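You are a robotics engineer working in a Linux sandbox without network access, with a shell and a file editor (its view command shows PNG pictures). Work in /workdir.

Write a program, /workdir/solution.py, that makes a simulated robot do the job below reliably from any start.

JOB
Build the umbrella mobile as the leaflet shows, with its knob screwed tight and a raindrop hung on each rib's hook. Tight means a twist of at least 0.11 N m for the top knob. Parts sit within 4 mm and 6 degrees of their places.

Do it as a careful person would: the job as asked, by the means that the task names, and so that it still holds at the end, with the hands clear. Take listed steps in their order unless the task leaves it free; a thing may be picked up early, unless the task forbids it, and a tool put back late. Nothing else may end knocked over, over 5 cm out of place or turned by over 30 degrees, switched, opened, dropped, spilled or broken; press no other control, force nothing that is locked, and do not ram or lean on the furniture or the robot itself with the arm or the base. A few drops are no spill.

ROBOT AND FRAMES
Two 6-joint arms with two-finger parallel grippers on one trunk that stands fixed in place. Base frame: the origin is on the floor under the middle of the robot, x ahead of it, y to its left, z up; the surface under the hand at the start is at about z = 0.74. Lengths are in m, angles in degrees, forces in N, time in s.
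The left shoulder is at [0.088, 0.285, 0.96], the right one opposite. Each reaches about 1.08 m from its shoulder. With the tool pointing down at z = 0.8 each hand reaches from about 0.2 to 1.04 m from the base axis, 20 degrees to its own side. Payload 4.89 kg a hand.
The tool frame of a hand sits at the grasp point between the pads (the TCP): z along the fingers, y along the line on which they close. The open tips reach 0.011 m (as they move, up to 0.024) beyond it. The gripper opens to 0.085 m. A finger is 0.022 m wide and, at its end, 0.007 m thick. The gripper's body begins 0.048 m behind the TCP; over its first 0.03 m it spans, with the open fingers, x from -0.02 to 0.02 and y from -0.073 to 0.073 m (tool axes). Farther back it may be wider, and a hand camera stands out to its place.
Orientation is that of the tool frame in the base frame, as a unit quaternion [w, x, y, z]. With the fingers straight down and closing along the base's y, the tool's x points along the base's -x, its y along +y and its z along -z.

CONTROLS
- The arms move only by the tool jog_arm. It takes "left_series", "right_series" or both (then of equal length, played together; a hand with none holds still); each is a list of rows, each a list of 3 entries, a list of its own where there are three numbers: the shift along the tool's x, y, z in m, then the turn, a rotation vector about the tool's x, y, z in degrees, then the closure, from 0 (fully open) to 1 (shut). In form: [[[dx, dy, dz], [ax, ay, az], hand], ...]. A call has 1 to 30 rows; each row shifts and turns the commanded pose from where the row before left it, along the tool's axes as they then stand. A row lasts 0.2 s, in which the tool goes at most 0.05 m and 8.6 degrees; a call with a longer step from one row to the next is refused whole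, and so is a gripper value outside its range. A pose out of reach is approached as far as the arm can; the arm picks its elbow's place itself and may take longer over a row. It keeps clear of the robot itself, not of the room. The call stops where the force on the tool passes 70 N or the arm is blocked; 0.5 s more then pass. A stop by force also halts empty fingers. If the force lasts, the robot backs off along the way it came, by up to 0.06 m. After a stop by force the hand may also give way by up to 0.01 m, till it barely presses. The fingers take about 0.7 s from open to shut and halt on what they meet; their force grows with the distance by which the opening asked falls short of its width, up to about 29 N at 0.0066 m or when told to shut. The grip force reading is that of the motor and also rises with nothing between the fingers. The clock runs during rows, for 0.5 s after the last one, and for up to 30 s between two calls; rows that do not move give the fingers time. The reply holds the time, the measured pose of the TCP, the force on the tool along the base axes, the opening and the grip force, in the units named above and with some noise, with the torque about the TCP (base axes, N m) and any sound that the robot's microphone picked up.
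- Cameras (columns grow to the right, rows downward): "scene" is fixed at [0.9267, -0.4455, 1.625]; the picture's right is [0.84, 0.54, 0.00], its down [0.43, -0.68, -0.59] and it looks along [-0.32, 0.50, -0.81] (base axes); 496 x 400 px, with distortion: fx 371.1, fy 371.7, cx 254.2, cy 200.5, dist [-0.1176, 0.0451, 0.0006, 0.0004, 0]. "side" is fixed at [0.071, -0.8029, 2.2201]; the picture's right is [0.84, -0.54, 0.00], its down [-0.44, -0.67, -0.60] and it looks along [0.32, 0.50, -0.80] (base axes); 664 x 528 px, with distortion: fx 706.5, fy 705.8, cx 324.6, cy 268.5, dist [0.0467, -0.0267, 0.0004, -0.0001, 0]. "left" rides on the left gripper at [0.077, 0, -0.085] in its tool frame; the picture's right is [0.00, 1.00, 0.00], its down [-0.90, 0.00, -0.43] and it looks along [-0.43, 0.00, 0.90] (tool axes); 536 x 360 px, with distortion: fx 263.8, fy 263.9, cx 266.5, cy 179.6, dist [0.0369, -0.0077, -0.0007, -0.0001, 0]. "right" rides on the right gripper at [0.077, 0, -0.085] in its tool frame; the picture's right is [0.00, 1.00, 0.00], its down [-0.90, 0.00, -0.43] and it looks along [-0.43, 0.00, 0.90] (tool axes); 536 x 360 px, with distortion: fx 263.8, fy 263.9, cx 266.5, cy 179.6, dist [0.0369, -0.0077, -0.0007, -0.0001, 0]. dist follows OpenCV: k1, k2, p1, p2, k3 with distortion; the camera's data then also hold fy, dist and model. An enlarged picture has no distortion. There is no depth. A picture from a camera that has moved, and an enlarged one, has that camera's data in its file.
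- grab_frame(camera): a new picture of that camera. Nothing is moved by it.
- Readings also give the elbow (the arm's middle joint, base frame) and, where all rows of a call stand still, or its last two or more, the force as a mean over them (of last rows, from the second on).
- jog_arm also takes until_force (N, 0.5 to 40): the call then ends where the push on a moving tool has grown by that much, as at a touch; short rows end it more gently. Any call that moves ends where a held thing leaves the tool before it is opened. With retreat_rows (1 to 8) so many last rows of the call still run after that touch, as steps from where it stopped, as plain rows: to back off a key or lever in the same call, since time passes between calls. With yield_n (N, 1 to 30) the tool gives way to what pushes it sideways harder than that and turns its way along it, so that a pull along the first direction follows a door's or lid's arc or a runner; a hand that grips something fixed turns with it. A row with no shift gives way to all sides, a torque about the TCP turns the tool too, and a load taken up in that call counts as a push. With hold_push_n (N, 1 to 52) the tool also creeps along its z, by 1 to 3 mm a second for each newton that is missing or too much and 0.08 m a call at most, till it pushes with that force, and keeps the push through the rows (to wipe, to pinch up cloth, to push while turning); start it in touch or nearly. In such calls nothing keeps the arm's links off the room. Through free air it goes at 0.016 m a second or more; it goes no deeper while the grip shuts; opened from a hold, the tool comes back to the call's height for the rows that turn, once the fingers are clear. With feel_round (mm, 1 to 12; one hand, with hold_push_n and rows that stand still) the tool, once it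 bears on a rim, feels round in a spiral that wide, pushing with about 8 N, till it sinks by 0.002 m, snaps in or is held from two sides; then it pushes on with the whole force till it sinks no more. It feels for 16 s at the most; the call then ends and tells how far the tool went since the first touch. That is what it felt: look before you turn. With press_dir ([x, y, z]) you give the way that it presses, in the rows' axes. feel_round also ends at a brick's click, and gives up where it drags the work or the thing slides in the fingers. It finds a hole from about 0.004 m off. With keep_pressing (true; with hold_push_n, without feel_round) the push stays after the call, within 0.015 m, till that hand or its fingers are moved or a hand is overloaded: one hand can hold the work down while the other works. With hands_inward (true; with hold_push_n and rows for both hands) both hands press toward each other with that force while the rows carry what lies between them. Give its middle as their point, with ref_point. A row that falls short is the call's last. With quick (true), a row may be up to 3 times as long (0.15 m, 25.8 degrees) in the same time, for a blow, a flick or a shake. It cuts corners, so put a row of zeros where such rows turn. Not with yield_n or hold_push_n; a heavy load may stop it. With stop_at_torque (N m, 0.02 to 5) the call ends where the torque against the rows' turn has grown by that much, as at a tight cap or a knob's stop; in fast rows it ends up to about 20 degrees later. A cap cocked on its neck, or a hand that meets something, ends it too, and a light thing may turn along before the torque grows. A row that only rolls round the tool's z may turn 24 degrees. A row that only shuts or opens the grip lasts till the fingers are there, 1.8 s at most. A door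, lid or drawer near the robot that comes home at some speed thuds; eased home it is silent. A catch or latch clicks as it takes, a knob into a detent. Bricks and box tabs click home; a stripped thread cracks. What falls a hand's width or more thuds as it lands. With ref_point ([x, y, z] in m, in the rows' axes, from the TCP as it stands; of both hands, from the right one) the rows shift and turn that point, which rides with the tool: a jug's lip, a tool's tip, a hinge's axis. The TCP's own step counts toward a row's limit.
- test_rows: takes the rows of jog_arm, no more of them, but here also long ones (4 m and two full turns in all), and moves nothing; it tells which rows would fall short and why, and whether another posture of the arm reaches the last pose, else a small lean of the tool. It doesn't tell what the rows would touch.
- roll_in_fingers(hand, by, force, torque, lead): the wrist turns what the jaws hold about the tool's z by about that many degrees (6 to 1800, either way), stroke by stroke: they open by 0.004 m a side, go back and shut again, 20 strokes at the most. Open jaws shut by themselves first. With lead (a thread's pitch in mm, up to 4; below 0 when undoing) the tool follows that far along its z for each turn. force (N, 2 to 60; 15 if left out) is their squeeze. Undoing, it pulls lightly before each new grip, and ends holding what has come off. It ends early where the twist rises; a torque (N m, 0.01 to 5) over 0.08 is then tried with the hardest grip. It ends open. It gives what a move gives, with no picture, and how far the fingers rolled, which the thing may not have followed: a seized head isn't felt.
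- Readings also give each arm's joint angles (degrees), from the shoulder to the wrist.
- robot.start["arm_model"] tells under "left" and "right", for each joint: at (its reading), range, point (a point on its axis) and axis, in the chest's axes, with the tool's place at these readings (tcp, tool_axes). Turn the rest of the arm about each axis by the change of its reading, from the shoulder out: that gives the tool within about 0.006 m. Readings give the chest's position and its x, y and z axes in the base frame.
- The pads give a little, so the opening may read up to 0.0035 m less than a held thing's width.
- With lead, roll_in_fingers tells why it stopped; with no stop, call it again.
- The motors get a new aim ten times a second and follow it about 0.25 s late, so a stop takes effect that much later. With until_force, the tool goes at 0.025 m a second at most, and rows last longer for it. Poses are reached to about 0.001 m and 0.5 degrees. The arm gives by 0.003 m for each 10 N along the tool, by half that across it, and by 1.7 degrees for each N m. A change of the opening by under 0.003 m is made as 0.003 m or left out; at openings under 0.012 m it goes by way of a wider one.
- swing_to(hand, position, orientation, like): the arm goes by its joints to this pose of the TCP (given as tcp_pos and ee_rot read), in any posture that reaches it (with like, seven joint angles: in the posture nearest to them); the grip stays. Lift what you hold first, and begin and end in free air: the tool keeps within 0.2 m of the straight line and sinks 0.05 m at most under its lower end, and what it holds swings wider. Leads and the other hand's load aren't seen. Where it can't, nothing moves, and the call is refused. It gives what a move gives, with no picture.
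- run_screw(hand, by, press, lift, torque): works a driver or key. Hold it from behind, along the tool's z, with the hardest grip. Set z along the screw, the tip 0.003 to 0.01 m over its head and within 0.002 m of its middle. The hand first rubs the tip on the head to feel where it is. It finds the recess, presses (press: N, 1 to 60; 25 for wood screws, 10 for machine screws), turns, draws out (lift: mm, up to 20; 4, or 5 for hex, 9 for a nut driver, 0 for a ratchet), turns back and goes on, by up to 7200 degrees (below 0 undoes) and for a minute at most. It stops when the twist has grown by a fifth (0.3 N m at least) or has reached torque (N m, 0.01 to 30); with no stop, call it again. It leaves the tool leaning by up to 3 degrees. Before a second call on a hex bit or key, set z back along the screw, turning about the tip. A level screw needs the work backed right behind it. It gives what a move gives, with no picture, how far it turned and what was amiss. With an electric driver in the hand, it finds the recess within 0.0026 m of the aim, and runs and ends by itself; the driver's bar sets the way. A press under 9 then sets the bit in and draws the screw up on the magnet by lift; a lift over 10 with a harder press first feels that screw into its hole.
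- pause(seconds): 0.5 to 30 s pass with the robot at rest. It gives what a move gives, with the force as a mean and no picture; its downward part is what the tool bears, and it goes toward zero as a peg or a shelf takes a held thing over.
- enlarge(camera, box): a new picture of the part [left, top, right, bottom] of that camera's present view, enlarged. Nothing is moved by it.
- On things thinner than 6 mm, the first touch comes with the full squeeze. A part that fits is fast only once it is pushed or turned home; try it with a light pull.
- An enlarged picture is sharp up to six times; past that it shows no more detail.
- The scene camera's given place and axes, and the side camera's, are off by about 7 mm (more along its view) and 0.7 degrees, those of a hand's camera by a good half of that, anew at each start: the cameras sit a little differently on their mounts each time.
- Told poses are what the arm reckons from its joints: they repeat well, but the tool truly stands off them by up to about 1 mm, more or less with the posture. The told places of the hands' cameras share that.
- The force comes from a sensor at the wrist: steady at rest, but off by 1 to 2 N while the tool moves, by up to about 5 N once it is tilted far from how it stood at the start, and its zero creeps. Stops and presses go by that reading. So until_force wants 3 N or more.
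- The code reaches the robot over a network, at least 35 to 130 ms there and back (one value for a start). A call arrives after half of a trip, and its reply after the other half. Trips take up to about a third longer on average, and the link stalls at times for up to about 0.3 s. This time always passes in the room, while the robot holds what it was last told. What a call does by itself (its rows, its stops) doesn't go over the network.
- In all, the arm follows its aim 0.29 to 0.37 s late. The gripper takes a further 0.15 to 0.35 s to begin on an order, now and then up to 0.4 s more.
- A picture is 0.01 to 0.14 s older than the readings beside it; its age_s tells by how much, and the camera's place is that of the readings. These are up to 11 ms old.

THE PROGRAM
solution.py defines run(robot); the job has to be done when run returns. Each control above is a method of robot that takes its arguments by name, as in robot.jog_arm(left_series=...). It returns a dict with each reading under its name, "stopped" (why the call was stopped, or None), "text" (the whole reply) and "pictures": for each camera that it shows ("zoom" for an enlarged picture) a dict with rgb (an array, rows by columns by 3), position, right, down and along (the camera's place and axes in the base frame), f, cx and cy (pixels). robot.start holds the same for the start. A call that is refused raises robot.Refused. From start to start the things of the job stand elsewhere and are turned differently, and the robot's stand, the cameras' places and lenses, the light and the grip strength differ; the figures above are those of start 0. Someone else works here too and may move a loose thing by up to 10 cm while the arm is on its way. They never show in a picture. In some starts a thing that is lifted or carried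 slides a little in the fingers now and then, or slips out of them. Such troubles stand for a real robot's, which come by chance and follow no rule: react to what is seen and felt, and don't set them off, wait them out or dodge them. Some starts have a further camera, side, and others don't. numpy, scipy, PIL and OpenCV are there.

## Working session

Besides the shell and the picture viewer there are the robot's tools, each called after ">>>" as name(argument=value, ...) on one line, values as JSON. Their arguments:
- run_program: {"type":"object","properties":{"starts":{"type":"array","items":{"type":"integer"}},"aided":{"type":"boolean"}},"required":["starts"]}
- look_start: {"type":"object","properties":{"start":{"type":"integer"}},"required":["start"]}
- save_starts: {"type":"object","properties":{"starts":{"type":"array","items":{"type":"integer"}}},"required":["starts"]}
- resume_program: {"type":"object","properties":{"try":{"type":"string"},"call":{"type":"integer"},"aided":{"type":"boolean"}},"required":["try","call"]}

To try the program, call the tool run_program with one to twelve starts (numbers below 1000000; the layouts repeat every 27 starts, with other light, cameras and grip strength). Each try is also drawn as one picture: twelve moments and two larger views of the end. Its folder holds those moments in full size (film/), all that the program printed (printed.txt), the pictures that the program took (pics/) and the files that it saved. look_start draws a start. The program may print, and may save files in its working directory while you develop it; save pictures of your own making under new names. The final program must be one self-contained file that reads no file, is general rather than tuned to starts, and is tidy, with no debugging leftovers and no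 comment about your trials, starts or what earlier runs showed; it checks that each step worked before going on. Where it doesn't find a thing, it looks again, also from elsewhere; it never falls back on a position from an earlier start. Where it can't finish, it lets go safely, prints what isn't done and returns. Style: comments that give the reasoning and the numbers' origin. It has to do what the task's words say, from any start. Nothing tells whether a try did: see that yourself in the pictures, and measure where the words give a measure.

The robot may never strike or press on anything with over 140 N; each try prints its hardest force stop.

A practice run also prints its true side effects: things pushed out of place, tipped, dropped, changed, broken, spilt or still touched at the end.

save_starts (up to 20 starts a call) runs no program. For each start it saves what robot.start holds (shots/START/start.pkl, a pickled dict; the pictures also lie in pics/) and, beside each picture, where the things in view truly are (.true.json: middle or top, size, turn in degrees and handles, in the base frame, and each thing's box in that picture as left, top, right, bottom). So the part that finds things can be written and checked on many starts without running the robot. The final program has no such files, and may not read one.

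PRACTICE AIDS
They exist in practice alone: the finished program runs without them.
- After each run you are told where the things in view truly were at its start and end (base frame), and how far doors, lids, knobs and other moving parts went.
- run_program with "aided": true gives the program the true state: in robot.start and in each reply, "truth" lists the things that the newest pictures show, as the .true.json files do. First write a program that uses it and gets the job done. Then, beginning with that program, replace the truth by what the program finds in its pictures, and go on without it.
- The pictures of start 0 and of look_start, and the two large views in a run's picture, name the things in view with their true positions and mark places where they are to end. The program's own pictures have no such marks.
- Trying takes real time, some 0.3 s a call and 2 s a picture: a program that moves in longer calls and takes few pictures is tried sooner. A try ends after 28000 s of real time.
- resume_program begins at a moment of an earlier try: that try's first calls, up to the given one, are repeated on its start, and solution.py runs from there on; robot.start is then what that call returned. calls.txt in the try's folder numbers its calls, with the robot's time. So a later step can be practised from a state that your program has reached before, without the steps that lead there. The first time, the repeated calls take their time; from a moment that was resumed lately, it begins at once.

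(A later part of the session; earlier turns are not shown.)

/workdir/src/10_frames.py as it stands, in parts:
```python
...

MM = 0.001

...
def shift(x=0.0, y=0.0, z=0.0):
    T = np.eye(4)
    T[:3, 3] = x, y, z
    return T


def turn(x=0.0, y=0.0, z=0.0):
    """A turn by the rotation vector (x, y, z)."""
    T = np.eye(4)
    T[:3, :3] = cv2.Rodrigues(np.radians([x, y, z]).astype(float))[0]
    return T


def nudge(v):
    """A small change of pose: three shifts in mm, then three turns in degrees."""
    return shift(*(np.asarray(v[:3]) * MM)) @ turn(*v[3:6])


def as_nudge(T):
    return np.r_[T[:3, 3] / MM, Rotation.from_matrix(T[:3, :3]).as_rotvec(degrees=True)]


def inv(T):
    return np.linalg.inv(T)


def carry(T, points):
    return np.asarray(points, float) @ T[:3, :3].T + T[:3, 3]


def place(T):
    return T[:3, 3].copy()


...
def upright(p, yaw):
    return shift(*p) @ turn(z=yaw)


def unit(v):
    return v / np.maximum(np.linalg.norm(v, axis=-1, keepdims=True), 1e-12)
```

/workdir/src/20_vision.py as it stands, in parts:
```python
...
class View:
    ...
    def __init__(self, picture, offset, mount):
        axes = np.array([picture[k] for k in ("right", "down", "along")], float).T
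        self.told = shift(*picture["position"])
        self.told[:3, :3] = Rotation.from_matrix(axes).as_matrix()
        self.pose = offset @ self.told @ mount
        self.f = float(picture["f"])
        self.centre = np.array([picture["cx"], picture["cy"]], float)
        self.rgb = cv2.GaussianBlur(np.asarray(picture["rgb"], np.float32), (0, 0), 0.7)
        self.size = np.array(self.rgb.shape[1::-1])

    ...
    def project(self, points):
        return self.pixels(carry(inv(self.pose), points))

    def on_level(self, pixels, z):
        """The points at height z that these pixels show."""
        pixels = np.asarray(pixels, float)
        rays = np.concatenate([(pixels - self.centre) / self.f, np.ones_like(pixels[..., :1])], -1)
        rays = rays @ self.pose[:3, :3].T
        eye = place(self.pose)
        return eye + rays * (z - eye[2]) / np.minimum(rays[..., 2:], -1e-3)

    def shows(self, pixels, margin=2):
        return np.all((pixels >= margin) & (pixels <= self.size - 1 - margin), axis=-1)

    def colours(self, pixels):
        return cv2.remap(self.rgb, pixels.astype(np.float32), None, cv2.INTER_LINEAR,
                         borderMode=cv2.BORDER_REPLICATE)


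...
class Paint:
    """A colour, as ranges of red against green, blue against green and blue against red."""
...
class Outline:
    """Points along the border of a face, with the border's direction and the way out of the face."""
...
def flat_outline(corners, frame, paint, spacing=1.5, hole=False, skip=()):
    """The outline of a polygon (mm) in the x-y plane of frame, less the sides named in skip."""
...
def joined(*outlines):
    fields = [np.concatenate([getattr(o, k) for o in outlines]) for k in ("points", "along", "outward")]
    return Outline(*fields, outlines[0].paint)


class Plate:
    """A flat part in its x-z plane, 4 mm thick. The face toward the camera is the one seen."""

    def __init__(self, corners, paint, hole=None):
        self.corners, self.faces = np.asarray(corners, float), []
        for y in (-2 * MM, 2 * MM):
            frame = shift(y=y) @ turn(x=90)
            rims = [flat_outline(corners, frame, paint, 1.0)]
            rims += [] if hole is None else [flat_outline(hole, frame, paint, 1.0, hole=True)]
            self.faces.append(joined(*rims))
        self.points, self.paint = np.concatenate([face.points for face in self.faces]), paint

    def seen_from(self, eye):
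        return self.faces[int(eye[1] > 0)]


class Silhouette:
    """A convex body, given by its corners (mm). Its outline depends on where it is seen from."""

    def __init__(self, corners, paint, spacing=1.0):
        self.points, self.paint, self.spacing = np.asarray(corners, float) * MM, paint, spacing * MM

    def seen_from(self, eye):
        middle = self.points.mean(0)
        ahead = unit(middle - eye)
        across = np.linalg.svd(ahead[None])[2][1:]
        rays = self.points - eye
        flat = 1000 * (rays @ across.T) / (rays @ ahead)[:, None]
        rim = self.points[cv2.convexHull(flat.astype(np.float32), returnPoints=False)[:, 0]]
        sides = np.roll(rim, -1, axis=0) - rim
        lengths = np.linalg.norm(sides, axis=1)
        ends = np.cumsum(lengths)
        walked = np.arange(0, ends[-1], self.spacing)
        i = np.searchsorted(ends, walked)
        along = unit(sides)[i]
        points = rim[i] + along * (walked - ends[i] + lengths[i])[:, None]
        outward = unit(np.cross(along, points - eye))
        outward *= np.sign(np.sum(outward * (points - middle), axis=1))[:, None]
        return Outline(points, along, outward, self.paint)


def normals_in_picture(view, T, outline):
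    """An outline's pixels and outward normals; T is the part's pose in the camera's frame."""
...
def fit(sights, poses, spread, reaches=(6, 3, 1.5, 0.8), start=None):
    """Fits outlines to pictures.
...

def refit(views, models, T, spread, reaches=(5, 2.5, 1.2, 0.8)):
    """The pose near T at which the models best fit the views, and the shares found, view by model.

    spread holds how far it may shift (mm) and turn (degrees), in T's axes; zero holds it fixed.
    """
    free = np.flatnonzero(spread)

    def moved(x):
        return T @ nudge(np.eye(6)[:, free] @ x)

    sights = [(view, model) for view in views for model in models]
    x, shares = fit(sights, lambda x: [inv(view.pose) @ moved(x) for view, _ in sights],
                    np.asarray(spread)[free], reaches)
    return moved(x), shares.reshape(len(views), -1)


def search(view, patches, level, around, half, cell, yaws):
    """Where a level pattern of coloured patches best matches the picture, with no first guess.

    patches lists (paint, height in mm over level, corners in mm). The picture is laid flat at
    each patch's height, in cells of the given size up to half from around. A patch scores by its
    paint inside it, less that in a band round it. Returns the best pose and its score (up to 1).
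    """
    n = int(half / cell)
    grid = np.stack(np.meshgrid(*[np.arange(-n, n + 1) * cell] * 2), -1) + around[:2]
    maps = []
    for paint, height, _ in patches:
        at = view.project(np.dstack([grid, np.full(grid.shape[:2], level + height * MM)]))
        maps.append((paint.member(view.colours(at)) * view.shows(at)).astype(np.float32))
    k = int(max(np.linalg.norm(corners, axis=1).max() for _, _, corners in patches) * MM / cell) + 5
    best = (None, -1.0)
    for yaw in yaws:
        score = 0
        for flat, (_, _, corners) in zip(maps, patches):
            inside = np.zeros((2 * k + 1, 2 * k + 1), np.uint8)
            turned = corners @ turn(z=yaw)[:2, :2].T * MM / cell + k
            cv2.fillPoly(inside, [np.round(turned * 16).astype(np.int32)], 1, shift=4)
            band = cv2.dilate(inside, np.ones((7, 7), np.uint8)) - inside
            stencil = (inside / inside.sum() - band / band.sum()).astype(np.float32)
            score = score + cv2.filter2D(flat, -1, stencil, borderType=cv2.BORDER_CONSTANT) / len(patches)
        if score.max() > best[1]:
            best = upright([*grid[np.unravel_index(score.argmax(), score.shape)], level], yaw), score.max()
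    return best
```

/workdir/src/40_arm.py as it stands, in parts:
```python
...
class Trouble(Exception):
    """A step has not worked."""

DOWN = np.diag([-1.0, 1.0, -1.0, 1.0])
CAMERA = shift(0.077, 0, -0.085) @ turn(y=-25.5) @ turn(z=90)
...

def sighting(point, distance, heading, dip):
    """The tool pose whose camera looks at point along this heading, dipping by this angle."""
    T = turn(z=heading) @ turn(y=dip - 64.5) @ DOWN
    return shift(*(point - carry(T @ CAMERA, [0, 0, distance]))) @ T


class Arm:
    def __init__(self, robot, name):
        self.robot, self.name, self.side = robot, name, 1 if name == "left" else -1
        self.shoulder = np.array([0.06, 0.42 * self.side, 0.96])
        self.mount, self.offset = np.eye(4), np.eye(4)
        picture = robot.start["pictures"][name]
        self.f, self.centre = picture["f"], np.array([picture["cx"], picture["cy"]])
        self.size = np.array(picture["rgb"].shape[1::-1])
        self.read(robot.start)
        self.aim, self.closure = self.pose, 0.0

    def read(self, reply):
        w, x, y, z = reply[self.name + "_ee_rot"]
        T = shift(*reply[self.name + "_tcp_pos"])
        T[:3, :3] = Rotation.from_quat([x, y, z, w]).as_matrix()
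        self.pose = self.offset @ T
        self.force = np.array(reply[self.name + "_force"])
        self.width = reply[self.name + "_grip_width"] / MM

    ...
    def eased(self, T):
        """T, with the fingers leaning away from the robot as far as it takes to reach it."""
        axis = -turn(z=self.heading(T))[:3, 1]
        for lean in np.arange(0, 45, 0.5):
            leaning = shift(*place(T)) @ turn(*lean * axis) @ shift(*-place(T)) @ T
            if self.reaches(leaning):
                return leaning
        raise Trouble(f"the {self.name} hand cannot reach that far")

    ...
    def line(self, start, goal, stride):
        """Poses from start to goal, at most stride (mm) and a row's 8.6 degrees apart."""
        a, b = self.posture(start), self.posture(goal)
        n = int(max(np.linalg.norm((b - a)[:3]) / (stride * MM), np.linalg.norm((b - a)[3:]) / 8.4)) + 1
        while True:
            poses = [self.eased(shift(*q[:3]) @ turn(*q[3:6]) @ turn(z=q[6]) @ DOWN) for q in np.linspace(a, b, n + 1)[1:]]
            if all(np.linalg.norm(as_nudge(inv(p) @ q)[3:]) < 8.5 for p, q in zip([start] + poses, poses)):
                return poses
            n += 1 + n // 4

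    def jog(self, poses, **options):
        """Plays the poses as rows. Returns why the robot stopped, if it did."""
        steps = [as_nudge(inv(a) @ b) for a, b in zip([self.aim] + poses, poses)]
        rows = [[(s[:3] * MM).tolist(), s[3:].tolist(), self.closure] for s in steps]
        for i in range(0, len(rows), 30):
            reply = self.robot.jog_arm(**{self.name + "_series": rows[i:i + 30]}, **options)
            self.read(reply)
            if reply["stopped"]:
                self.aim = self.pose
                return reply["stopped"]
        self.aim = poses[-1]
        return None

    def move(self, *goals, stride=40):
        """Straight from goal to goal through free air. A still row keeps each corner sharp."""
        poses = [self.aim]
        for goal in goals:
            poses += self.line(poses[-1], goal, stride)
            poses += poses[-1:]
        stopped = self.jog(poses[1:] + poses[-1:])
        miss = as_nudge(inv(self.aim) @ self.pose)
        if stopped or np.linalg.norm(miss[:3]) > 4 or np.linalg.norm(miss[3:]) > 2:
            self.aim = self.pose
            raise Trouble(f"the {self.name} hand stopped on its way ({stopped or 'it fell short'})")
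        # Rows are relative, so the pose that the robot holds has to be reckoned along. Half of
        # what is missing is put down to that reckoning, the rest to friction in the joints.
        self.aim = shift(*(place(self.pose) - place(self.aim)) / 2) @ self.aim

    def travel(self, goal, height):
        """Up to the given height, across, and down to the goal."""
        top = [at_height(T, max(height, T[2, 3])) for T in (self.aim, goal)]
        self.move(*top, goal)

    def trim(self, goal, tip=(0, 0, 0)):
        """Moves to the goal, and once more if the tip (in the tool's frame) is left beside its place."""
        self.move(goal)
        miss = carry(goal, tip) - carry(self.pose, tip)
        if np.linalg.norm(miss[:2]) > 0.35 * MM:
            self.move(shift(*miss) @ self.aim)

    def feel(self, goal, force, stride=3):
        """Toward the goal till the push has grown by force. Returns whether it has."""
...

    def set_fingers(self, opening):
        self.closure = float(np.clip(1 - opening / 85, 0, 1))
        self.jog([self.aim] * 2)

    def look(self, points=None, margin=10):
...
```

View /workdir/v/a.png

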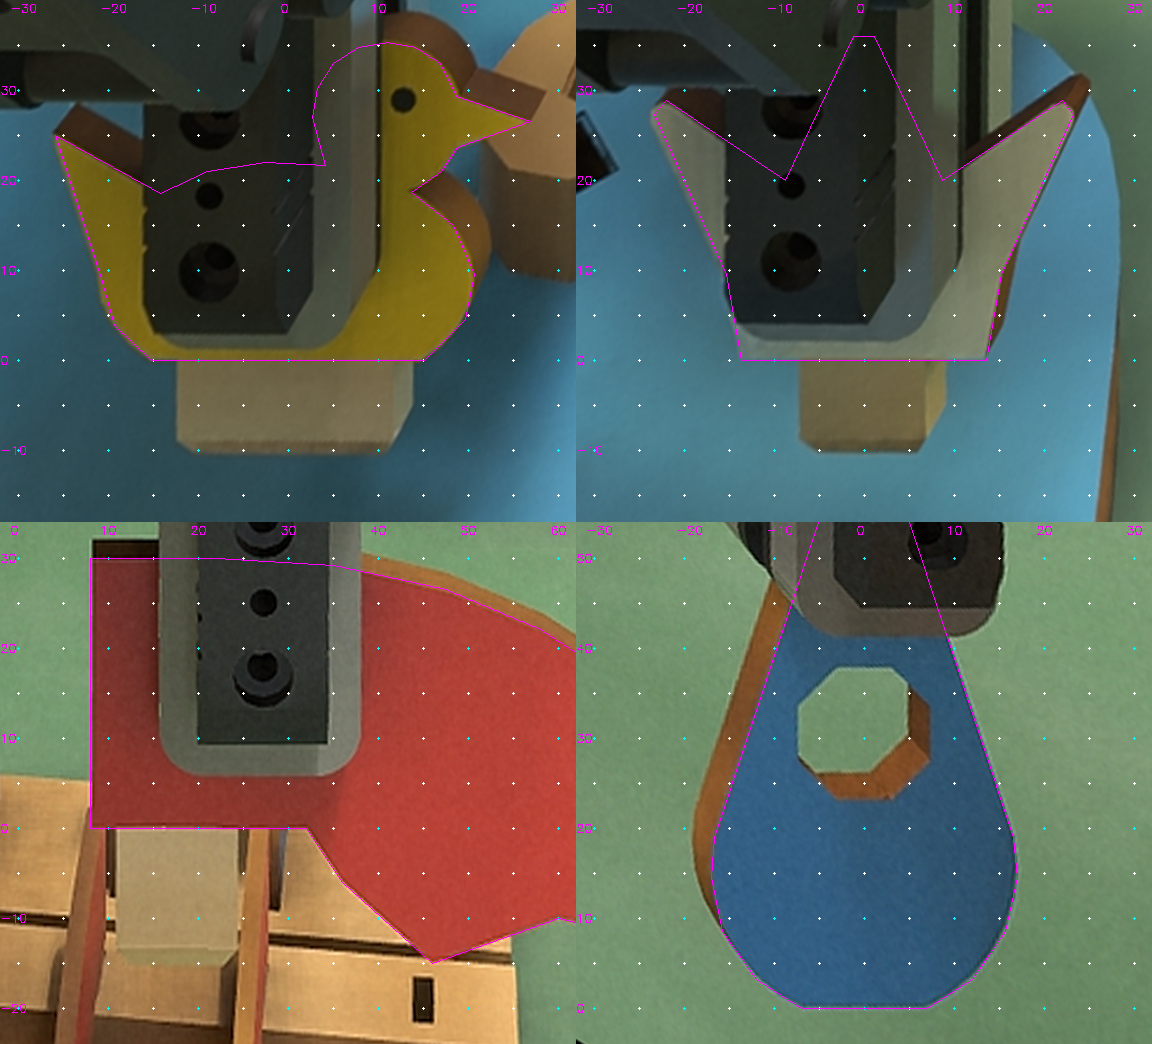

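```bash
cd /workdir; cp -r src /workdir/dev/src_v1; python3 - <<'E'
import re
p='src/10_frames.py'; s=open(p).read()
s+='''

def framed(origin, y, z):
    """The pose at origin with this y axis and its z axis as near to the given one as can be."""
    T = shift(*origin)
    x = unit(np.cross(y, z))
    T[:3, :3] = np.c_[x, unit(y), np.cross(x, unit(y))]
    return T


def at(x=0.0, y=0.0, z=0.0):
    """A shift in mm."""
    return shift(x * MM, y * MM, z * MM)


def raised(T, mm):
    return at(z=mm) @ T


def at_height(T, z):
    return shift(z=z - T[2, 3]) @ T


def about(point, T):
    """The turn T, made about this point."""
    return shift(*point) @ T @ shift(*-np.asarray(point))


def gap(A, B):
    """How far two poses are apart, in mm and in degrees."""
    return np.linalg.norm(as_nudge(inv(A) @ B).reshape(2, 3), axis=1)
'''
open(p,'w').write(s)

p='src/20_vision.py'; s=open(p).read()
a=s.index('    def on_level('); b=s.index('    def shows(')
s=s[:a]+s[b:]
a=s.index('class Plate:'); b=s.index('class Silhouette:')
s=s[:a]+'''class Slab:
    """A part with two parallel faces. The one toward the camera is the one seen."""

    def __init__(self, back, front, normal):
        self.faces, self.normal, self.paint = (back, front), np.array(normal), front.paint
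        self.points = np.concatenate([back.points, front.points])

    def seen_from(self, eye):
        return self.faces[int((eye - self.points.mean(0)) @ self.normal > 0)]


'''+s[b:]
s=s.replace('''    def __init__(self, corners, paint, spacing=1.0):
        self.points, self.paint, self.spacing = np.asarray(corners, float) * MM, paint, spacing * MM
''','''    def __init__(self, corners, paint, spacing=1.0, bore=None):
        self.points, self.paint, self.spacing = np.asarray(corners, float) * MM, paint, spacing * MM
        self.bore = bore    # the outline of a hole in the underside, which tells which way up it is
''')
s=s.replace('''        return Outline(points, along, outward, self.paint)


def normals''','''        outline = Outline(points, along, outward, self.paint)
        return joined(outline, self.bore) if self.bore and ahead[2] > 0.3 else outline


def normals''')
a=s.index('def refit('); b=s.index('def search(')
s=s[:a]+'''def refit(views, models, T, spread, reaches=(5, 2.5, 1.2, 0.8), start=None, within=None):
    """The pose near T at which the models best fit the views, and the shares found, view by model.

    spread holds how far it may shift (mm) and turn (degrees), in T's axes; zero holds it fixed.
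    within gives each model's pose in T, and start a first guess at the change.
    """
    free = np.flatnonzero(spread)
    within = [np.eye(4)] * len(models) if within is None else within

    def moved(x):
        return T @ nudge(np.eye(6)[:, free] @ x)

    def poses(x):
        now = moved(x)
        return [view.back @ now @ inner for view in views for inner in within]

    x, shares = fit([(view, model) for view in views for model in models], poses,
                    np.asarray(spread)[free], reaches, None if start is None else np.asarray(start)[free])
    return moved(x), shares.reshape(len(views), -1)


'''+s[b:]
s=s.replace('''        self.pose = offset @ self.told @ mount
''','''        self.pose = offset @ self.told @ mount
        self.back = inv(self.pose)
''').replace("self.pixels(carry(inv(self.pose), points))","self.pixels(carry(self.back, points))")
s=s.replace('''    def colours(self, pixels):''','''    def under(self, image, points):
        """What an image of this picture's size holds where these points lie."""
        u, v = np.moveaxis(np.clip(self.project(points) + 0.5, 0, self.size - 1).astype(int), -1, 0)
        return image[v, u]

    def covered(self, points, spacing):
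        """The pixels that a body covers, given as points on its surface this far (mm) apart."""
        mask = np.zeros(self.size[::-1], np.uint8)
        pixels = self.project(points)
        u, v = np.round(pixels[self.shows(pixels, 0)]).astype(int).T
        mask[v, u] = 1
        reach = int(spacing * MM * self.f / max(np.median(carry(self.back, points)[:, 2]), 0.1)) + 1
        return cv2.dilate(mask, np.ones((2 * reach + 1, 2 * reach + 1), np.uint8)) > 0

    def colours(self, pixels):''')
s+='''

def match(views, masks, probes, weights, around, rng, keep=40):
    """Poses, in any attitude, that lay a part on the masks of all views at once, best first.

    probes are points of the part, with weights above zero, and points just off it, with weights
    below. Random poses around the given place are scored, and the best ones climb on in ever
    smaller random steps.
    """
    middle = probes[weights > 0].mean(0)

    def score(R, p):
        points = (probes - middle) @ R.transpose(0, 2, 1) + p[:, None]
        return sum(view.under(mask, points) @ weights for view, mask in zip(views, masks)) / len(views)

    R, p = Rotation.random(4000, random_state=rng).as_matrix(), around + rng.normal(0, 7 * MM, (4000, 3))
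    best = np.argsort(-score(R, p))[:keep]
    R, p = R[best], p[best]
    for step in np.geomspace(1, 0.15, 16):
        change = rng.normal(0, step, (keep, 40, 6)) * (np.arange(40) > 0)[:, None]
        turns = Rotation.from_rotvec(15 * change[..., 3:].reshape(-1, 3), degrees=True).as_matrix()
        R, p = turns @ np.repeat(R, 40, axis=0), (p[:, None] + 5 * MM * change[..., :3]).reshape(-1, 3)
        scores = score(R, p)
        best = 40 * np.arange(keep) + scores.reshape(keep, 40).argmax(1)
        R, p = R[best], p[best]
    return [(scores[best[i]], framed(p[i], R[i, :, 1], R[i, :, 2]) @ shift(*-middle)) for i in np.argsort(-scores[best])]
'''
open(p,'w').write(s)
E
cat > src/00_head.py <<'E'
"""Builds the umbrella mobile in the leaflet's order: ducks and splashes into the base, then mast,
hub, six ribs, cap and knob, and last a raindrop on each rib's hook.

Everything is found in the hands' cameras. The hand on the side of a part's holder fetches it, the
other hand's camera measures how it sits in the fingers, and it is lowered into place by feel and
looked at. A part that has slipped away is sought, pinched however it lies and, if need be, passed
from hand to hand till it is held the right way up.
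"""

from dataclasses import dataclass

import cv2
import numpy as np
from scipy import ndimage
from scipy.spatial.transform import Rotation

E
python3 - <<'E'
p='/workdir/src/10_frames.py'; s=open(p).read()
s=s[s.index('MM = 0.001'):]; open(p,'w').write(s)
E
cat > src/30_parts.py <<'E'


# ---------------------------------------------------------------------------
# The kit. Sizes are in mm, measured in enlarged pictures of the parts; the
# colour ranges leave room for shade, colour cast and overexposure.
# ---------------------------------------------------------------------------

def ngon(n, radius, first=0.0):
    a = np.radians(first + np.arange(n) * 360 / n)
    return radius * np.c_[np.cos(a), np.sin(a)]


def hexagon(across_flats):
    """With flats facing along x."""
    return ngon(6, across_flats / np.sqrt(3), 30)


def box(length, width, x=0.0, y=0.0):
    return np.array([(-1, -1), (1, -1), (1, 1), (-1, 1)]) * [length / 2, width / 2] + [x, y]


def mirrored(half):
    return np.r_[half, np.array(half)[::-1] * (-1, 1)]


def stack(*layers):
    """The corners of a body from its layers, each a polygon and a height."""
    return np.concatenate([np.c_[corners, np.full(len(corners), z)] for corners, z in layers])


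def lathe(*profile):
    return stack(*[(ngon(32, radius), z) for radius, z in profile])


def filled(corners, spacing, inset=0.0):
    """A grid of points within a polygon."""
    grid = np.stack(np.meshgrid(*map(np.arange, corners.min(0), corners.max(0), [spacing] * 2)), -1).reshape(-1, 2)
    return grid[[cv2.pointPolygonTest(np.float32(corners), tuple(point), True) >= inset for point in grid]]


def prism(corners, low, high, spacing=2.0):
    """Points (m) all over an upright prism."""
    rim = flat_outline(corners, LEVEL, None, spacing * 0.75).points[:, :2] / MM
    face = filled(corners, spacing)
    walls = [(rim, z) for z in np.linspace(low, high, int((high - low) / spacing) + 1)]
    return stack((face, low), *walls, (face, high)) * MM


def turned(*profile):
    """Points (m) all over a body of revolution, whose profile runs upward."""
    radii, heights = np.array(profile, float).T
    walls = [(np.interp(z, heights, radii), z) for z in np.linspace(heights[0], heights[-1], int(np.ptp(heights)) + 1)]
    return np.r_[lathe(*walls), stack(*[(filled(ngon(32, radii[i]), 2.5), heights[i]) for i in (0, -1)])] * MM


BLUE = Paint(br=(0.2, 9), bg=(-0.08, 9))
WOOD = Paint(br=(-1.2, -0.25), rg=(0.0, 0.6))
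PALE_WOOD = Paint(br=(-0.75, 0.05), rg=(-0.06, 0.4))
RED = Paint(rg=(0.62, 9))
YELLOW = Paint(rg=(-0.12, 0.5), bg=(-9, -0.62))
GREEN = Paint(rg=(-9, -0.08), bg=(-9, -0.45))
GREY = Paint(rg=(-0.11, 0.3), bg=(-0.35, 0.15))

LEVEL = np.eye(4)
DOWN = np.diag([-1.0, 1.0, -1.0, 1.0])      # the tool with its fingers straight down


@dataclass
class Board:
    """One of the three things that stand on the table. Its origin is on its top."""
    height: float
    corners: np.ndarray
    outline: object
    patches: list         # its look from above, for search
    solid: np.ndarray


# The base is a puddle with a collar for the mast at its origin; x points to its narrow end.
_a = np.radians(np.arange(0, 360, 3))
PUDDLE = ngon(120, 1) * (88 + 8.9 * np.cos(2 * _a) + 6.03 * np.cos(3 * _a) - 5.06 * np.sin(3 * _a))[:, None]
DUCK_SLOTS = [(46, -42), (-48, -42)]
SPLASH_SLOTS = [(52, 34), (-52, 34)]
BASE_TOP = joined(flat_outline(PUDDLE, LEVEL, BLUE, 2.5),
                  *[flat_outline(box(length, 5.7, *slot), LEVEL, BLUE, hole=True)
                    for length, slots in ((25.8, DUCK_SLOTS), (15.8, SPLASH_SLOTS)) for slot in slots])
MAST_STORE, CAP_STORE, KNOB_STORE = (-66, 79), (-43.4, 17.4), (0.7, 79.7)
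TRAY, RACK = box(200, 216), box(230, 220)
BOARDS = {
    "base": Board(22, PUDDLE, BASE_TOP, [(BLUE, 0, PUDDLE)],
                  np.r_[prism(PUDDLE, -22, 0, 2.5), prism(ngon(12, 17.1), 0, 14)]),
    "tray": Board(20, TRAY, Silhouette(stack((TRAY, 0), (TRAY, -20)), WOOD, 3.0),
                  [(WOOD, 0, TRAY)] * 2 + [(YELLOW, 8, ngon(16, 22) + CAP_STORE), (GREEN, 14, ngon(16, 12) + KNOB_STORE)],
                  np.r_[prism(TRAY, -20, 0, 2.5), prism(ngon(12, 15.5) + MAST_STORE, 0, 11)]),
    "rack": Board(8, RACK, Silhouette(stack((RACK, 0), (RACK, -8)), WOOD, 3.0),
                  [(Paint(br=(-9, -0.25), rg=(0.0, 9)), 0, RACK), (RED, 45, box(70, 200, 18)), (BLUE, 32, box(28, 200, -78))],
                  np.r_[prism(RACK, -8, 0, 2.5), prism(box(50, 220, -78), 0, 14, 2.5), prism(box(26, 220, -8), 0, 34, 2.5)]),
}


@dataclass
class Kind:
    """A kind of part, described with z up as it stands in the mobile."""
    name: str
    models: list          # what a camera sees of it
    solid: np.ndarray     # points all over it
    probes: tuple         # points on it and just off it, for match
    axes: np.ndarray      # the directions in which fingers can close on it
    grips: list           # tool poses from which it can be built in
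    width: float          # between the pads in those grips, mm
    depth: float          # how far it goes in, mm
    period: int           # a turn about z after which it looks the same

    @property
    def flat(self):
        return self.width == 4


def grips(tcp, yaws, pitches=(0, 12, -12, 25, -25)):
    """Grips from above, with the tool also leaning about the middle of the pads."""
    return [turn(z=yaw) @ at(*tcp) @ DOWN @ about([0, 0, 0.015], turn(y=pitch)) @ turn(z=side)
            for pitch in pitches for yaw in yaws for side in (0, 180)]


def plate(name, corners, paint, tcp, period, tab=None, hole=None):
    """A part of 4 mm plywood in its x-z plane: painted faces, a bare tab (middle, width, length) below."""
    corners, standing = np.array(corners, float), turn(x=90)
    faces = [joined(*[flat_outline(rim, at(y=y) @ standing, paint, 1.0, hole=rim is hole)
                      for rim in (corners, hole) if rim is not None]) for y in (-2, 2)]
    pieces = [corners] + ([box(tab[1], tab[2], tab[0], -tab[2] / 2)] if tab else [])
    solid = carry(standing, np.concatenate([prism(piece, -2, 2) for piece in pieces]))
    inside = filled(corners, np.sqrt(cv2.contourArea(np.float32(corners)) / 100), 1)
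    if hole is not None:
        inside = inside[np.linalg.norm(inside - hole.mean(0), axis=1) > 8]
    probes = (carry(standing, stack((inside, 0)) * MM), (faces[0].points + 3.5 * MM * faces[0].outward)[::4] * [1, 0, 1])
    axes = np.r_[[(0, 1, 0)], carry(standing, stack((ngon(36, 1)[:18], 0)))]
    return Kind(name, [Slab(*faces, (0, 1, 0))], solid, probes, axes, grips(tcp, [0]), 4, tab[2] if tab else 0, period)


def body(name, models, solid, tcp_height, width, depth, period):
    """A part that is hexagonal or round about z."""
    middle = solid.mean(0)
    probes = (middle + (solid - middle)[::len(solid) // 100] * 0.9, np.zeros((0, 3)))
    yaws = range(0, 180, period)
    return Kind(name, models, solid, probes, np.array([turn(z=yaw)[:3, 0] for yaw in yaws]),
                grips((0, 0, tcp_height), [yaw + 90 for yaw in yaws]), width, depth, period)


# The fingertips end 24.5 mm beyond the TCP. The grips put them about 4 mm over the shoulder of a
# plate, 8 mm over a drop's hole and just over the underside of cap and knob.

# Ducks and splashes: origin on the shoulder, in the middle of the tab.
DUCK = plate("duck", [(-15.2, 0), (15.2, 0), (19.7, 4.5), (20.7, 9.5), (18.4, 15), (13.7, 18.6), (17, 21), (18.8, 23.6),
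                      (26.9, 26.5), (18.7, 29.3), (16.9, 32.9), (14.2, 34.7), (11, 35.3), (7.8, 34.7), (5.1, 32.9),
                      (3.3, 30.2), (2.7, 27), (4.2, 21.6), (-2.5, 21.9), (-8.9, 20.9), (-14.2, 18.5), (-25.8, 24.9),
                      (-20.7, 9.1), (-19.3, 3.8)], YELLOW, (2, 0, 29), 360, tab=(0, 24, 11.5))
SPLASH = plate("splash", mirrored([(13.6, 0), (15.3, 9.5), (23.3, 27.3), (22, 28.8), (8.7, 19.9), (1.2, 36)]),
               GREY, (0, 0, 31), 180, tab=(0, 14, 11.5))

# A rib: origin where the mast's axis meets the hub's top; x toward the hook.
RIB = plate("rib", [(8, 0), (32, 0), (36, -6), (46, -15), (60, -10), (74, -13), (84, -25), (115, -25), (116, -17.5),
                    (113, -17.5), (110, -21), (88, -21), (86.5, -10.5), (82.5, -0.7), (76.5, 7.8), (68, 15.7),
                    (58, 22.1), (47.5, 26.5), (35, 29.2), (22, 30), (8, 30)], RED, (27, 0, 29.5), 360, tab=(17.5, 13.4, 16))

# A drop: origin in the middle of its lower edge. It hangs across the middle of its rib's hook.
DROP = plate("drop", mirrored([(7, 0), (12, 3.2), (15.7, 8.5), (17, 14.5), (16.6, 19), (1.2, 66)]),
             BLUE, (0, 0, 71), 180, hole=ngon(8, 7.9, 22.5) + (0, 30.7))
ON_HOOK = at(103.5, 0, -59) @ turn(z=90)

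# The mast: origin at its foot, a hexagon. The shaft carries another for the hub, then a threaded rod.
MAST = body("mast", [Silhouette(lathe((8, 23.5), (8, 125.5)), WOOD, 2.0), Silhouette(lathe((3, 150), (3, 203.5)), GREY, 2.0)],
            np.r_[prism(hexagon(14), 0, 23.5), turned((8, 23.5), (8, 125.5))[::3], prism(hexagon(10), 125.5, 149.5),
                  turned((3, 149.5), (3, 203.5))[::5]], 158, 10, 23.5, 60)

# The hub: origin on its top, which has six slots. It goes over the rod and the upper hexagon.
HUB_FACE = joined(flat_outline(hexagon(56), LEVEL, PALE_WOOD, 1.0),
                  *[flat_outline(box(15.2, 5.7, 17.5), turn(z=a), PALE_WOOD, 1.0, hole=True) for a in range(0, 360, 60)])
HUB = body("hub", [Slab(flat_outline(hexagon(56), at(z=-24), PALE_WOOD, 1.0), HUB_FACE, (0, 0, 1))],
           prism(hexagon(56), -24, 0), 8, 56, 78, 60)


def knurl(name, profile, paint, tcp_height, width, depth):
    """Cap or knob: origin on the underside, in the bore."""
    bore = flat_outline(ngon(16, 3.4), LEVEL, paint, 0.9, hole=True)
    return body(name, [Silhouette(lathe(*profile), paint, bore=bore)], turned(*profile), tcp_height, width, depth, 15)


CAP = knurl("cap", [(21.8, 0), (21.8, 8.3), (14, 12.8), (4, 14.3)], YELLOW, 23.5, 43, 23)
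KNOB = knurl("knob", [(8, 0), (11, 2), (13.3, 7), (13.4, 17), (9.9, 23.3), (6.4, 25.2)], GREEN, 28.5, 25.5, 9)

# Heights over the base's top.
MAST_FOOT, HUB_TOP, CAP_SEAT, KNOB_SEAT = -9.5, 140, 171.5, 185


@dataclass(eq=False)
class Part:
    kind: Kind
    number: int
    holder: str               # "tray" or "rack"
    store: np.ndarray         # its pose in the holder
    frame: str                # "base", or "top" for what the mast carries
    site: np.ndarray          # its pose in that frame, once built in
    state: str = "stored"     # or "held", "placed", "built", "lost", "loose"
    pose: np.ndarray = None   # in the tool's frame while held; else where it was last known to be
    play: tuple = None        # how far it may sit off that pose in the fingers, in the tool's axes

    def __str__(self):
        return f"{self.kind.name} {self.number or ''}".strip()


def kit():
    """The parts in the order of building. Opposite ribs follow each other, which keeps the mast upright."""
    spokes = [at(z=HUB_TOP) @ turn(z=a) for a in (0, 180, 60, 240, 120, 300)]
    return [
        *[Part(DUCK, i + 1, "tray", at(68.5, -82 + 46 * i), "base", at(*slot)) for i, slot in enumerate(DUCK_SLOTS)],
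        *[Part(SPLASH, i + 1, "tray", at(68.5, 9.5 + 46 * i), "base", at(*slot)) for i, slot in enumerate(SPLASH_SLOTS)],
        Part(MAST, 0, "tray", at(*MAST_STORE, -12.5), "base", at(z=MAST_FOOT)),
        Part(HUB, 0, "tray", at(-52, -68, 24), "top", at(z=HUB_TOP)),
        *[Part(RIB, i + 1, "rack", at(-25.2, -90 + 36 * i, 35) @ turn(y=3.4), "top", spoke) for i, spoke in enumerate(spokes)],
        Part(CAP, 0, "tray", at(*CAP_STORE, 0.5), "top", at(z=CAP_SEAT)),
        Part(KNOB, 0, "tray", at(*KNOB_STORE), "top", at(z=KNOB_SEAT)),
        *[Part(DROP, i + 1, "rack", at(-78.2, -90 + 36 * i, 0.3), "top", spoke @ ON_HOOK) for i, spoke in enumerate(spokes)],
    ]
E
cat > src/35_grips.py <<'E'


# ---------------------------------------------------------------------------
# Grips on a part that lies anyhow. Lengths are in mm, in the tool's axes.
# ---------------------------------------------------------------------------

def fingertips(opening):
    """How far the tips reach beyond the TCP: the fingers swing forward as they shut."""
    return np.interp(opening, (0, 25, 44, 56, 85), (24.5, 24.3, 22.3, 20.1, 11))


def opening_for(width):
    """6 mm of room on either side, for what the pictures may be off by."""
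    return min(width + 12, 85)


def gripper(shut, opened):
    """Boxes round the gripper as it closes, the same on both sides of y = 0.

    Each is x from, x to, y from, y to, z from, z to, and the margin to be kept beside it.
    """
    tip, inner, outer = fingertips(shut), shut / 2, opened / 2
    return [(-11, 11, inner, outer + 7, tip - 6, tip, 1.5),                  # pad
            (-11, 11, inner, outer + 12, tip - 38, tip - 6, 1.5),            # finger
            (-15, 15, inner, min(outer + 42, 73), -48, tip - 38, 3),         # knuckle
            (-20, 20, 0, 73, -98, -48, 4),                                   # linkage
            (40, 100, 0, 20, -125, -80, 6),                                  # camera
            (-45, 45, 0, 45, -250, -98, 6)]                                  # body and wrist


def gripper_points(width):
    """Points (m) all over a gripper that holds something this wide, and then lets go of it."""
    half = np.concatenate([prism(box(x1 - x0, y1 - y0, (x0 + x1) / 2, (y0 + y1) / 2), z0, z1, 2 * margin)
                           for x0, x1, y0, y1, z0, z1, margin in gripper(width, width + 8)])
    return np.r_[half, half * [1, -1, 1]]


def room(points, width):
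    """How much farther the gripper can go along its z before it meets one of the points.

    Below zero it could not have come this far. A point in a box's margin may pass the box's front
    by 4 mm, so that the surface on which a part lies does not keep a leaning finger off it.
    """
    x, y, z = points[:, 0], np.abs(points[:, 1]), points[:, 2]
    free = 99.0
    for x0, x1, y0, y1, _, front, margin in gripper(width, opening_for(width)):
        beside = np.maximum(np.maximum(x0 - x, x - x1), np.maximum(y0 - y, y - y1))
        near = beside < margin
        free = np.min(z[near] - front + 4 * (beside[near] > 0), initial=free)
    return free


def bite(points, x, tip):
    """Where pads, with their middle at x and their end at tip, close on a body along y.

    Returns the middle, the width and how poor the hold is, from 0 to 1; None if it would not hold.
    The pads have to bear at least 2 mm in from their edges, or on a slope of under 18 degrees,
    and on places that face each other to within 14 degrees: friction covers both with ease.
    """
    inset = np.minimum(11 - np.abs(points[:, 0] - x), tip - points[:, 2])
    under, core = points[inset >= 0, 1], points[inset >= 2]
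    if len(core) < 4 or not 3.5 < np.ptp(under) < 70:
        return None
    low, high = core[:, 1].min(), core[:, 1].max()
    a, b = core[core[:, 1] < low + 0.4, ::2], core[core[:, 1] > high - 0.4, ::2]
    skew = np.linalg.norm(np.maximum(np.maximum(a.min(0) - b.max(0), b.min(0) - a.max(0)), 0))
    poor = max(max(under.max() - high, low - under.min()) / 0.65, skew / (0.25 * np.ptp(under)))
    # A hold on a mere corner can twist; one along 8 mm or more cannot.
    short = 1 - min(np.linalg.norm(np.ptp(a, axis=0)), np.linalg.norm(np.ptp(b, axis=0)), 8) / 8
    return None if poor > 1 else ((low + high) / 2, np.ptp(under), (poor + short) / 2)


def pinches(kind, down, obstacles):
    """Lists (cost, tool pose, width) for grips that come from within 55 degrees of the way down.

    All is in the part's frame. The grips from which it can be built in cost least.
    """
    found, middle = [], kind.solid.mean(0)

    def lean(T):
        return np.degrees(np.arccos(np.clip(T[:3, 2] @ down, -1, 1)))

    for grip in kind.grips:
        short = -room(carry(inv(grip), obstacles) / MM, kind.width) if lean(grip) < 55 else 99
        if short < (6 if kind.flat else 1.5):
            found.append(((lean(grip) / 35) ** 2 + 10 * (1 + grip[2, 2]), grip @ at(z=-max(short, 0)), kind.width))
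    frames = [framed(middle, axis, down) @ turn(y=pitch)
              for axis in kind.axes if abs(axis @ down) < 0.8 for pitch in range(-45, 46, 15)]
    for F in (F @ turn(z=side) for F in frames if lean(F) < 55 for side in (0, 180)):
        own, rest = carry(inv(F), kind.solid) / MM, carry(inv(F), obstacles) / MM
        for x in np.arange(own[:, 0].min(), own[:, 0].max(), 4):
            depths = own[np.abs(own[:, 0] - x) < 11, 2]
            # The tips go 6 mm past the part's middle, if the palm, 66 mm or more behind them, allows.
            tip = min((depths.min() + depths.max()) / 2 + 6, own[np.abs(own[:, 0] - x) < 22, 2].min() + 62)
            for _ in range(3):
                hold = bite(own, x, tip)
                if hold is None:
                    break
                y, width, poor = hold
                tcp = np.array([x, y, tip - fingertips(width)])
                free = room(rest - tcp, width)
                if free > -0.1:
                    found.append((2 + (lean(F) / 35) ** 2 + 2 * poor + (x / 35) ** 2, F @ at(*tcp), width))
                    break
                tip += free
    return found


def workable(kind, grip):
    """Whether the part can be built in from this grip. It may have slid out or turned somewhat."""
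    tips = np.abs([as_nudge(inv(usual @ at(z=15)) @ grip @ at(z=15) @ at(z=10)) for usual in kind.grips])
    return bool(np.any(np.all(tips < (14, 6, 14.5, 10, 10, 12), axis=1)))


def passes(kind, grip, width, thorough=True):
    """Lists (cost, tool pose, width) for the other hand, while one holds the part by this grip.

    The two tools meet at about a right angle, so that both arms can come from above.
    """
    held_by, z = carry(grip, gripper_points(width)), grip[:3, 2]
    found = [(10 * (1 + usual[2, 2]), usual, kind.width) for usual in kind.grips
             if abs(usual[:3, 2] @ z) < 0.65 and room(carry(inv(usual), held_by) / MM, kind.width) > 2]
    if thorough and not found:
        for a in range(0, 360, 90):
            down = (grip @ turn(z=a))[:3, 0]
            found += [(cost + 2 * T[2, 2], T, w) for cost, T, w in pinches(kind, down, held_by) if abs(T[:3, 2] @ z) < 0.5]
    return found
E
python3 - <<'E'
p='/workdir/src/40_arm.py'; s=open(p).read()
a=s.index('DOWN = np.diag'); b=s.index('def sighting')
s=s[:a]+'''CAMERA = shift(0.077, 0, -0.085) @ turn(y=-25.5) @ turn(z=90)      # the hand's camera in the tool's frame


'''+s[b:]
s=s.replace('''        self.mount, self.offset = np.eye(4), np.eye(4)
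''','''        self.mount, self.offset = np.eye(4), np.eye(4)      # corrections to the camera's and the arm's told place
        self.load = None                                    # the part in the fingers
        self.exit = None                                    # the way (m) out of a tight place, where that is not up
''')
s=s.replace("leaning = shift(*place(T)) @ turn(*lean * axis) @ shift(*-place(T)) @ T","leaning = about(place(T), turn(*lean * axis)) @ T")
s=s.replace("if all(np.linalg.norm(as_nudge(inv(p) @ q)[3:]) < 8.5 for p, q in zip([start] + poses, poses)):","if all(gap(p, q)[1] < 8.5 for p, q in zip([start] + poses, poses)):")
s=s.replace('''            self.read(reply)
            if reply["stopped"]:
                self.aim = self.pose
                return reply["stopped"]
        self.aim = poses[-1]
        return None
''','''            self.read(reply)
            stopped = reply["stopped"]
            self.aim = self.pose if stopped else poses[i:i + 30][-1]
            if self.load and (self.width < 1.5 or "left the tool" in (stopped or "")):
                raise Trouble(f"the {self.let_go('lost')} has slipped out of the fingers")
            if stopped:
                return stopped
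        return None

    def let_go(self, state):
        """Notes that the part is no longer in the fingers, and where it left them."""
        part, self.load = self.load, None
        part.state, part.pose = state, self.pose @ part.pose
        return part
''')
s=s.replace('''        miss = as_nudge(inv(self.aim) @ self.pose)
        if stopped or np.linalg.norm(miss[:3]) > 4 or np.linalg.norm(miss[3:]) > 2:''','''        if stopped or np.any(gap(self.aim, self.pose) > (4, 2)):''')
s=s.replace('''    def travel(self, goal, height):
        """Up to the given height, across, and down to the goal."""
        top = [at_height(T, max(height, T[2, 3])) for T in (self.aim, goal)]
        self.move(*top, goal)
''','''    def travel(self, goal, height):
        """Up to the given height, across, and down to the goal."""
        if np.any(gap(self.aim, goal) > (5, 2)):
            self.move(*[at_height(T, max(height, T[2, 3])) for T in (self.aim, goal)], goal)

    def withdraw(self, height):
        """Out of a tight place the way that was noted for it, or back along the fingers; then up."""
        if self.exit is not None or self.aim[2, 3] < height - 0.01:
            out = shift(*(-0.04 * self.aim[:3, 2] if self.exit is None else self.exit)) @ self.aim
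            self.exit = None
            self.move(out, stride=12)
            self.move(at_height(out, max(height, out[2, 3])))
''')
s=s.replace('''    def set_fingers(self, opening):
        self.closure = float(np.clip(1 - opening / 85, 0, 1))
        self.jog([self.aim] * 2)
''','''    def set_fingers(self, opening, now=True):
        """Opens to this width (mm), at once or along with the next move. Zero grips with full force."""
        self.closure = float(np.clip(1 - opening / 85, 0, 1))
        if now:
            self.jog([self.aim] * 2)
''')
open(p,'w').write(s)
E
```

```text
(no output)
```

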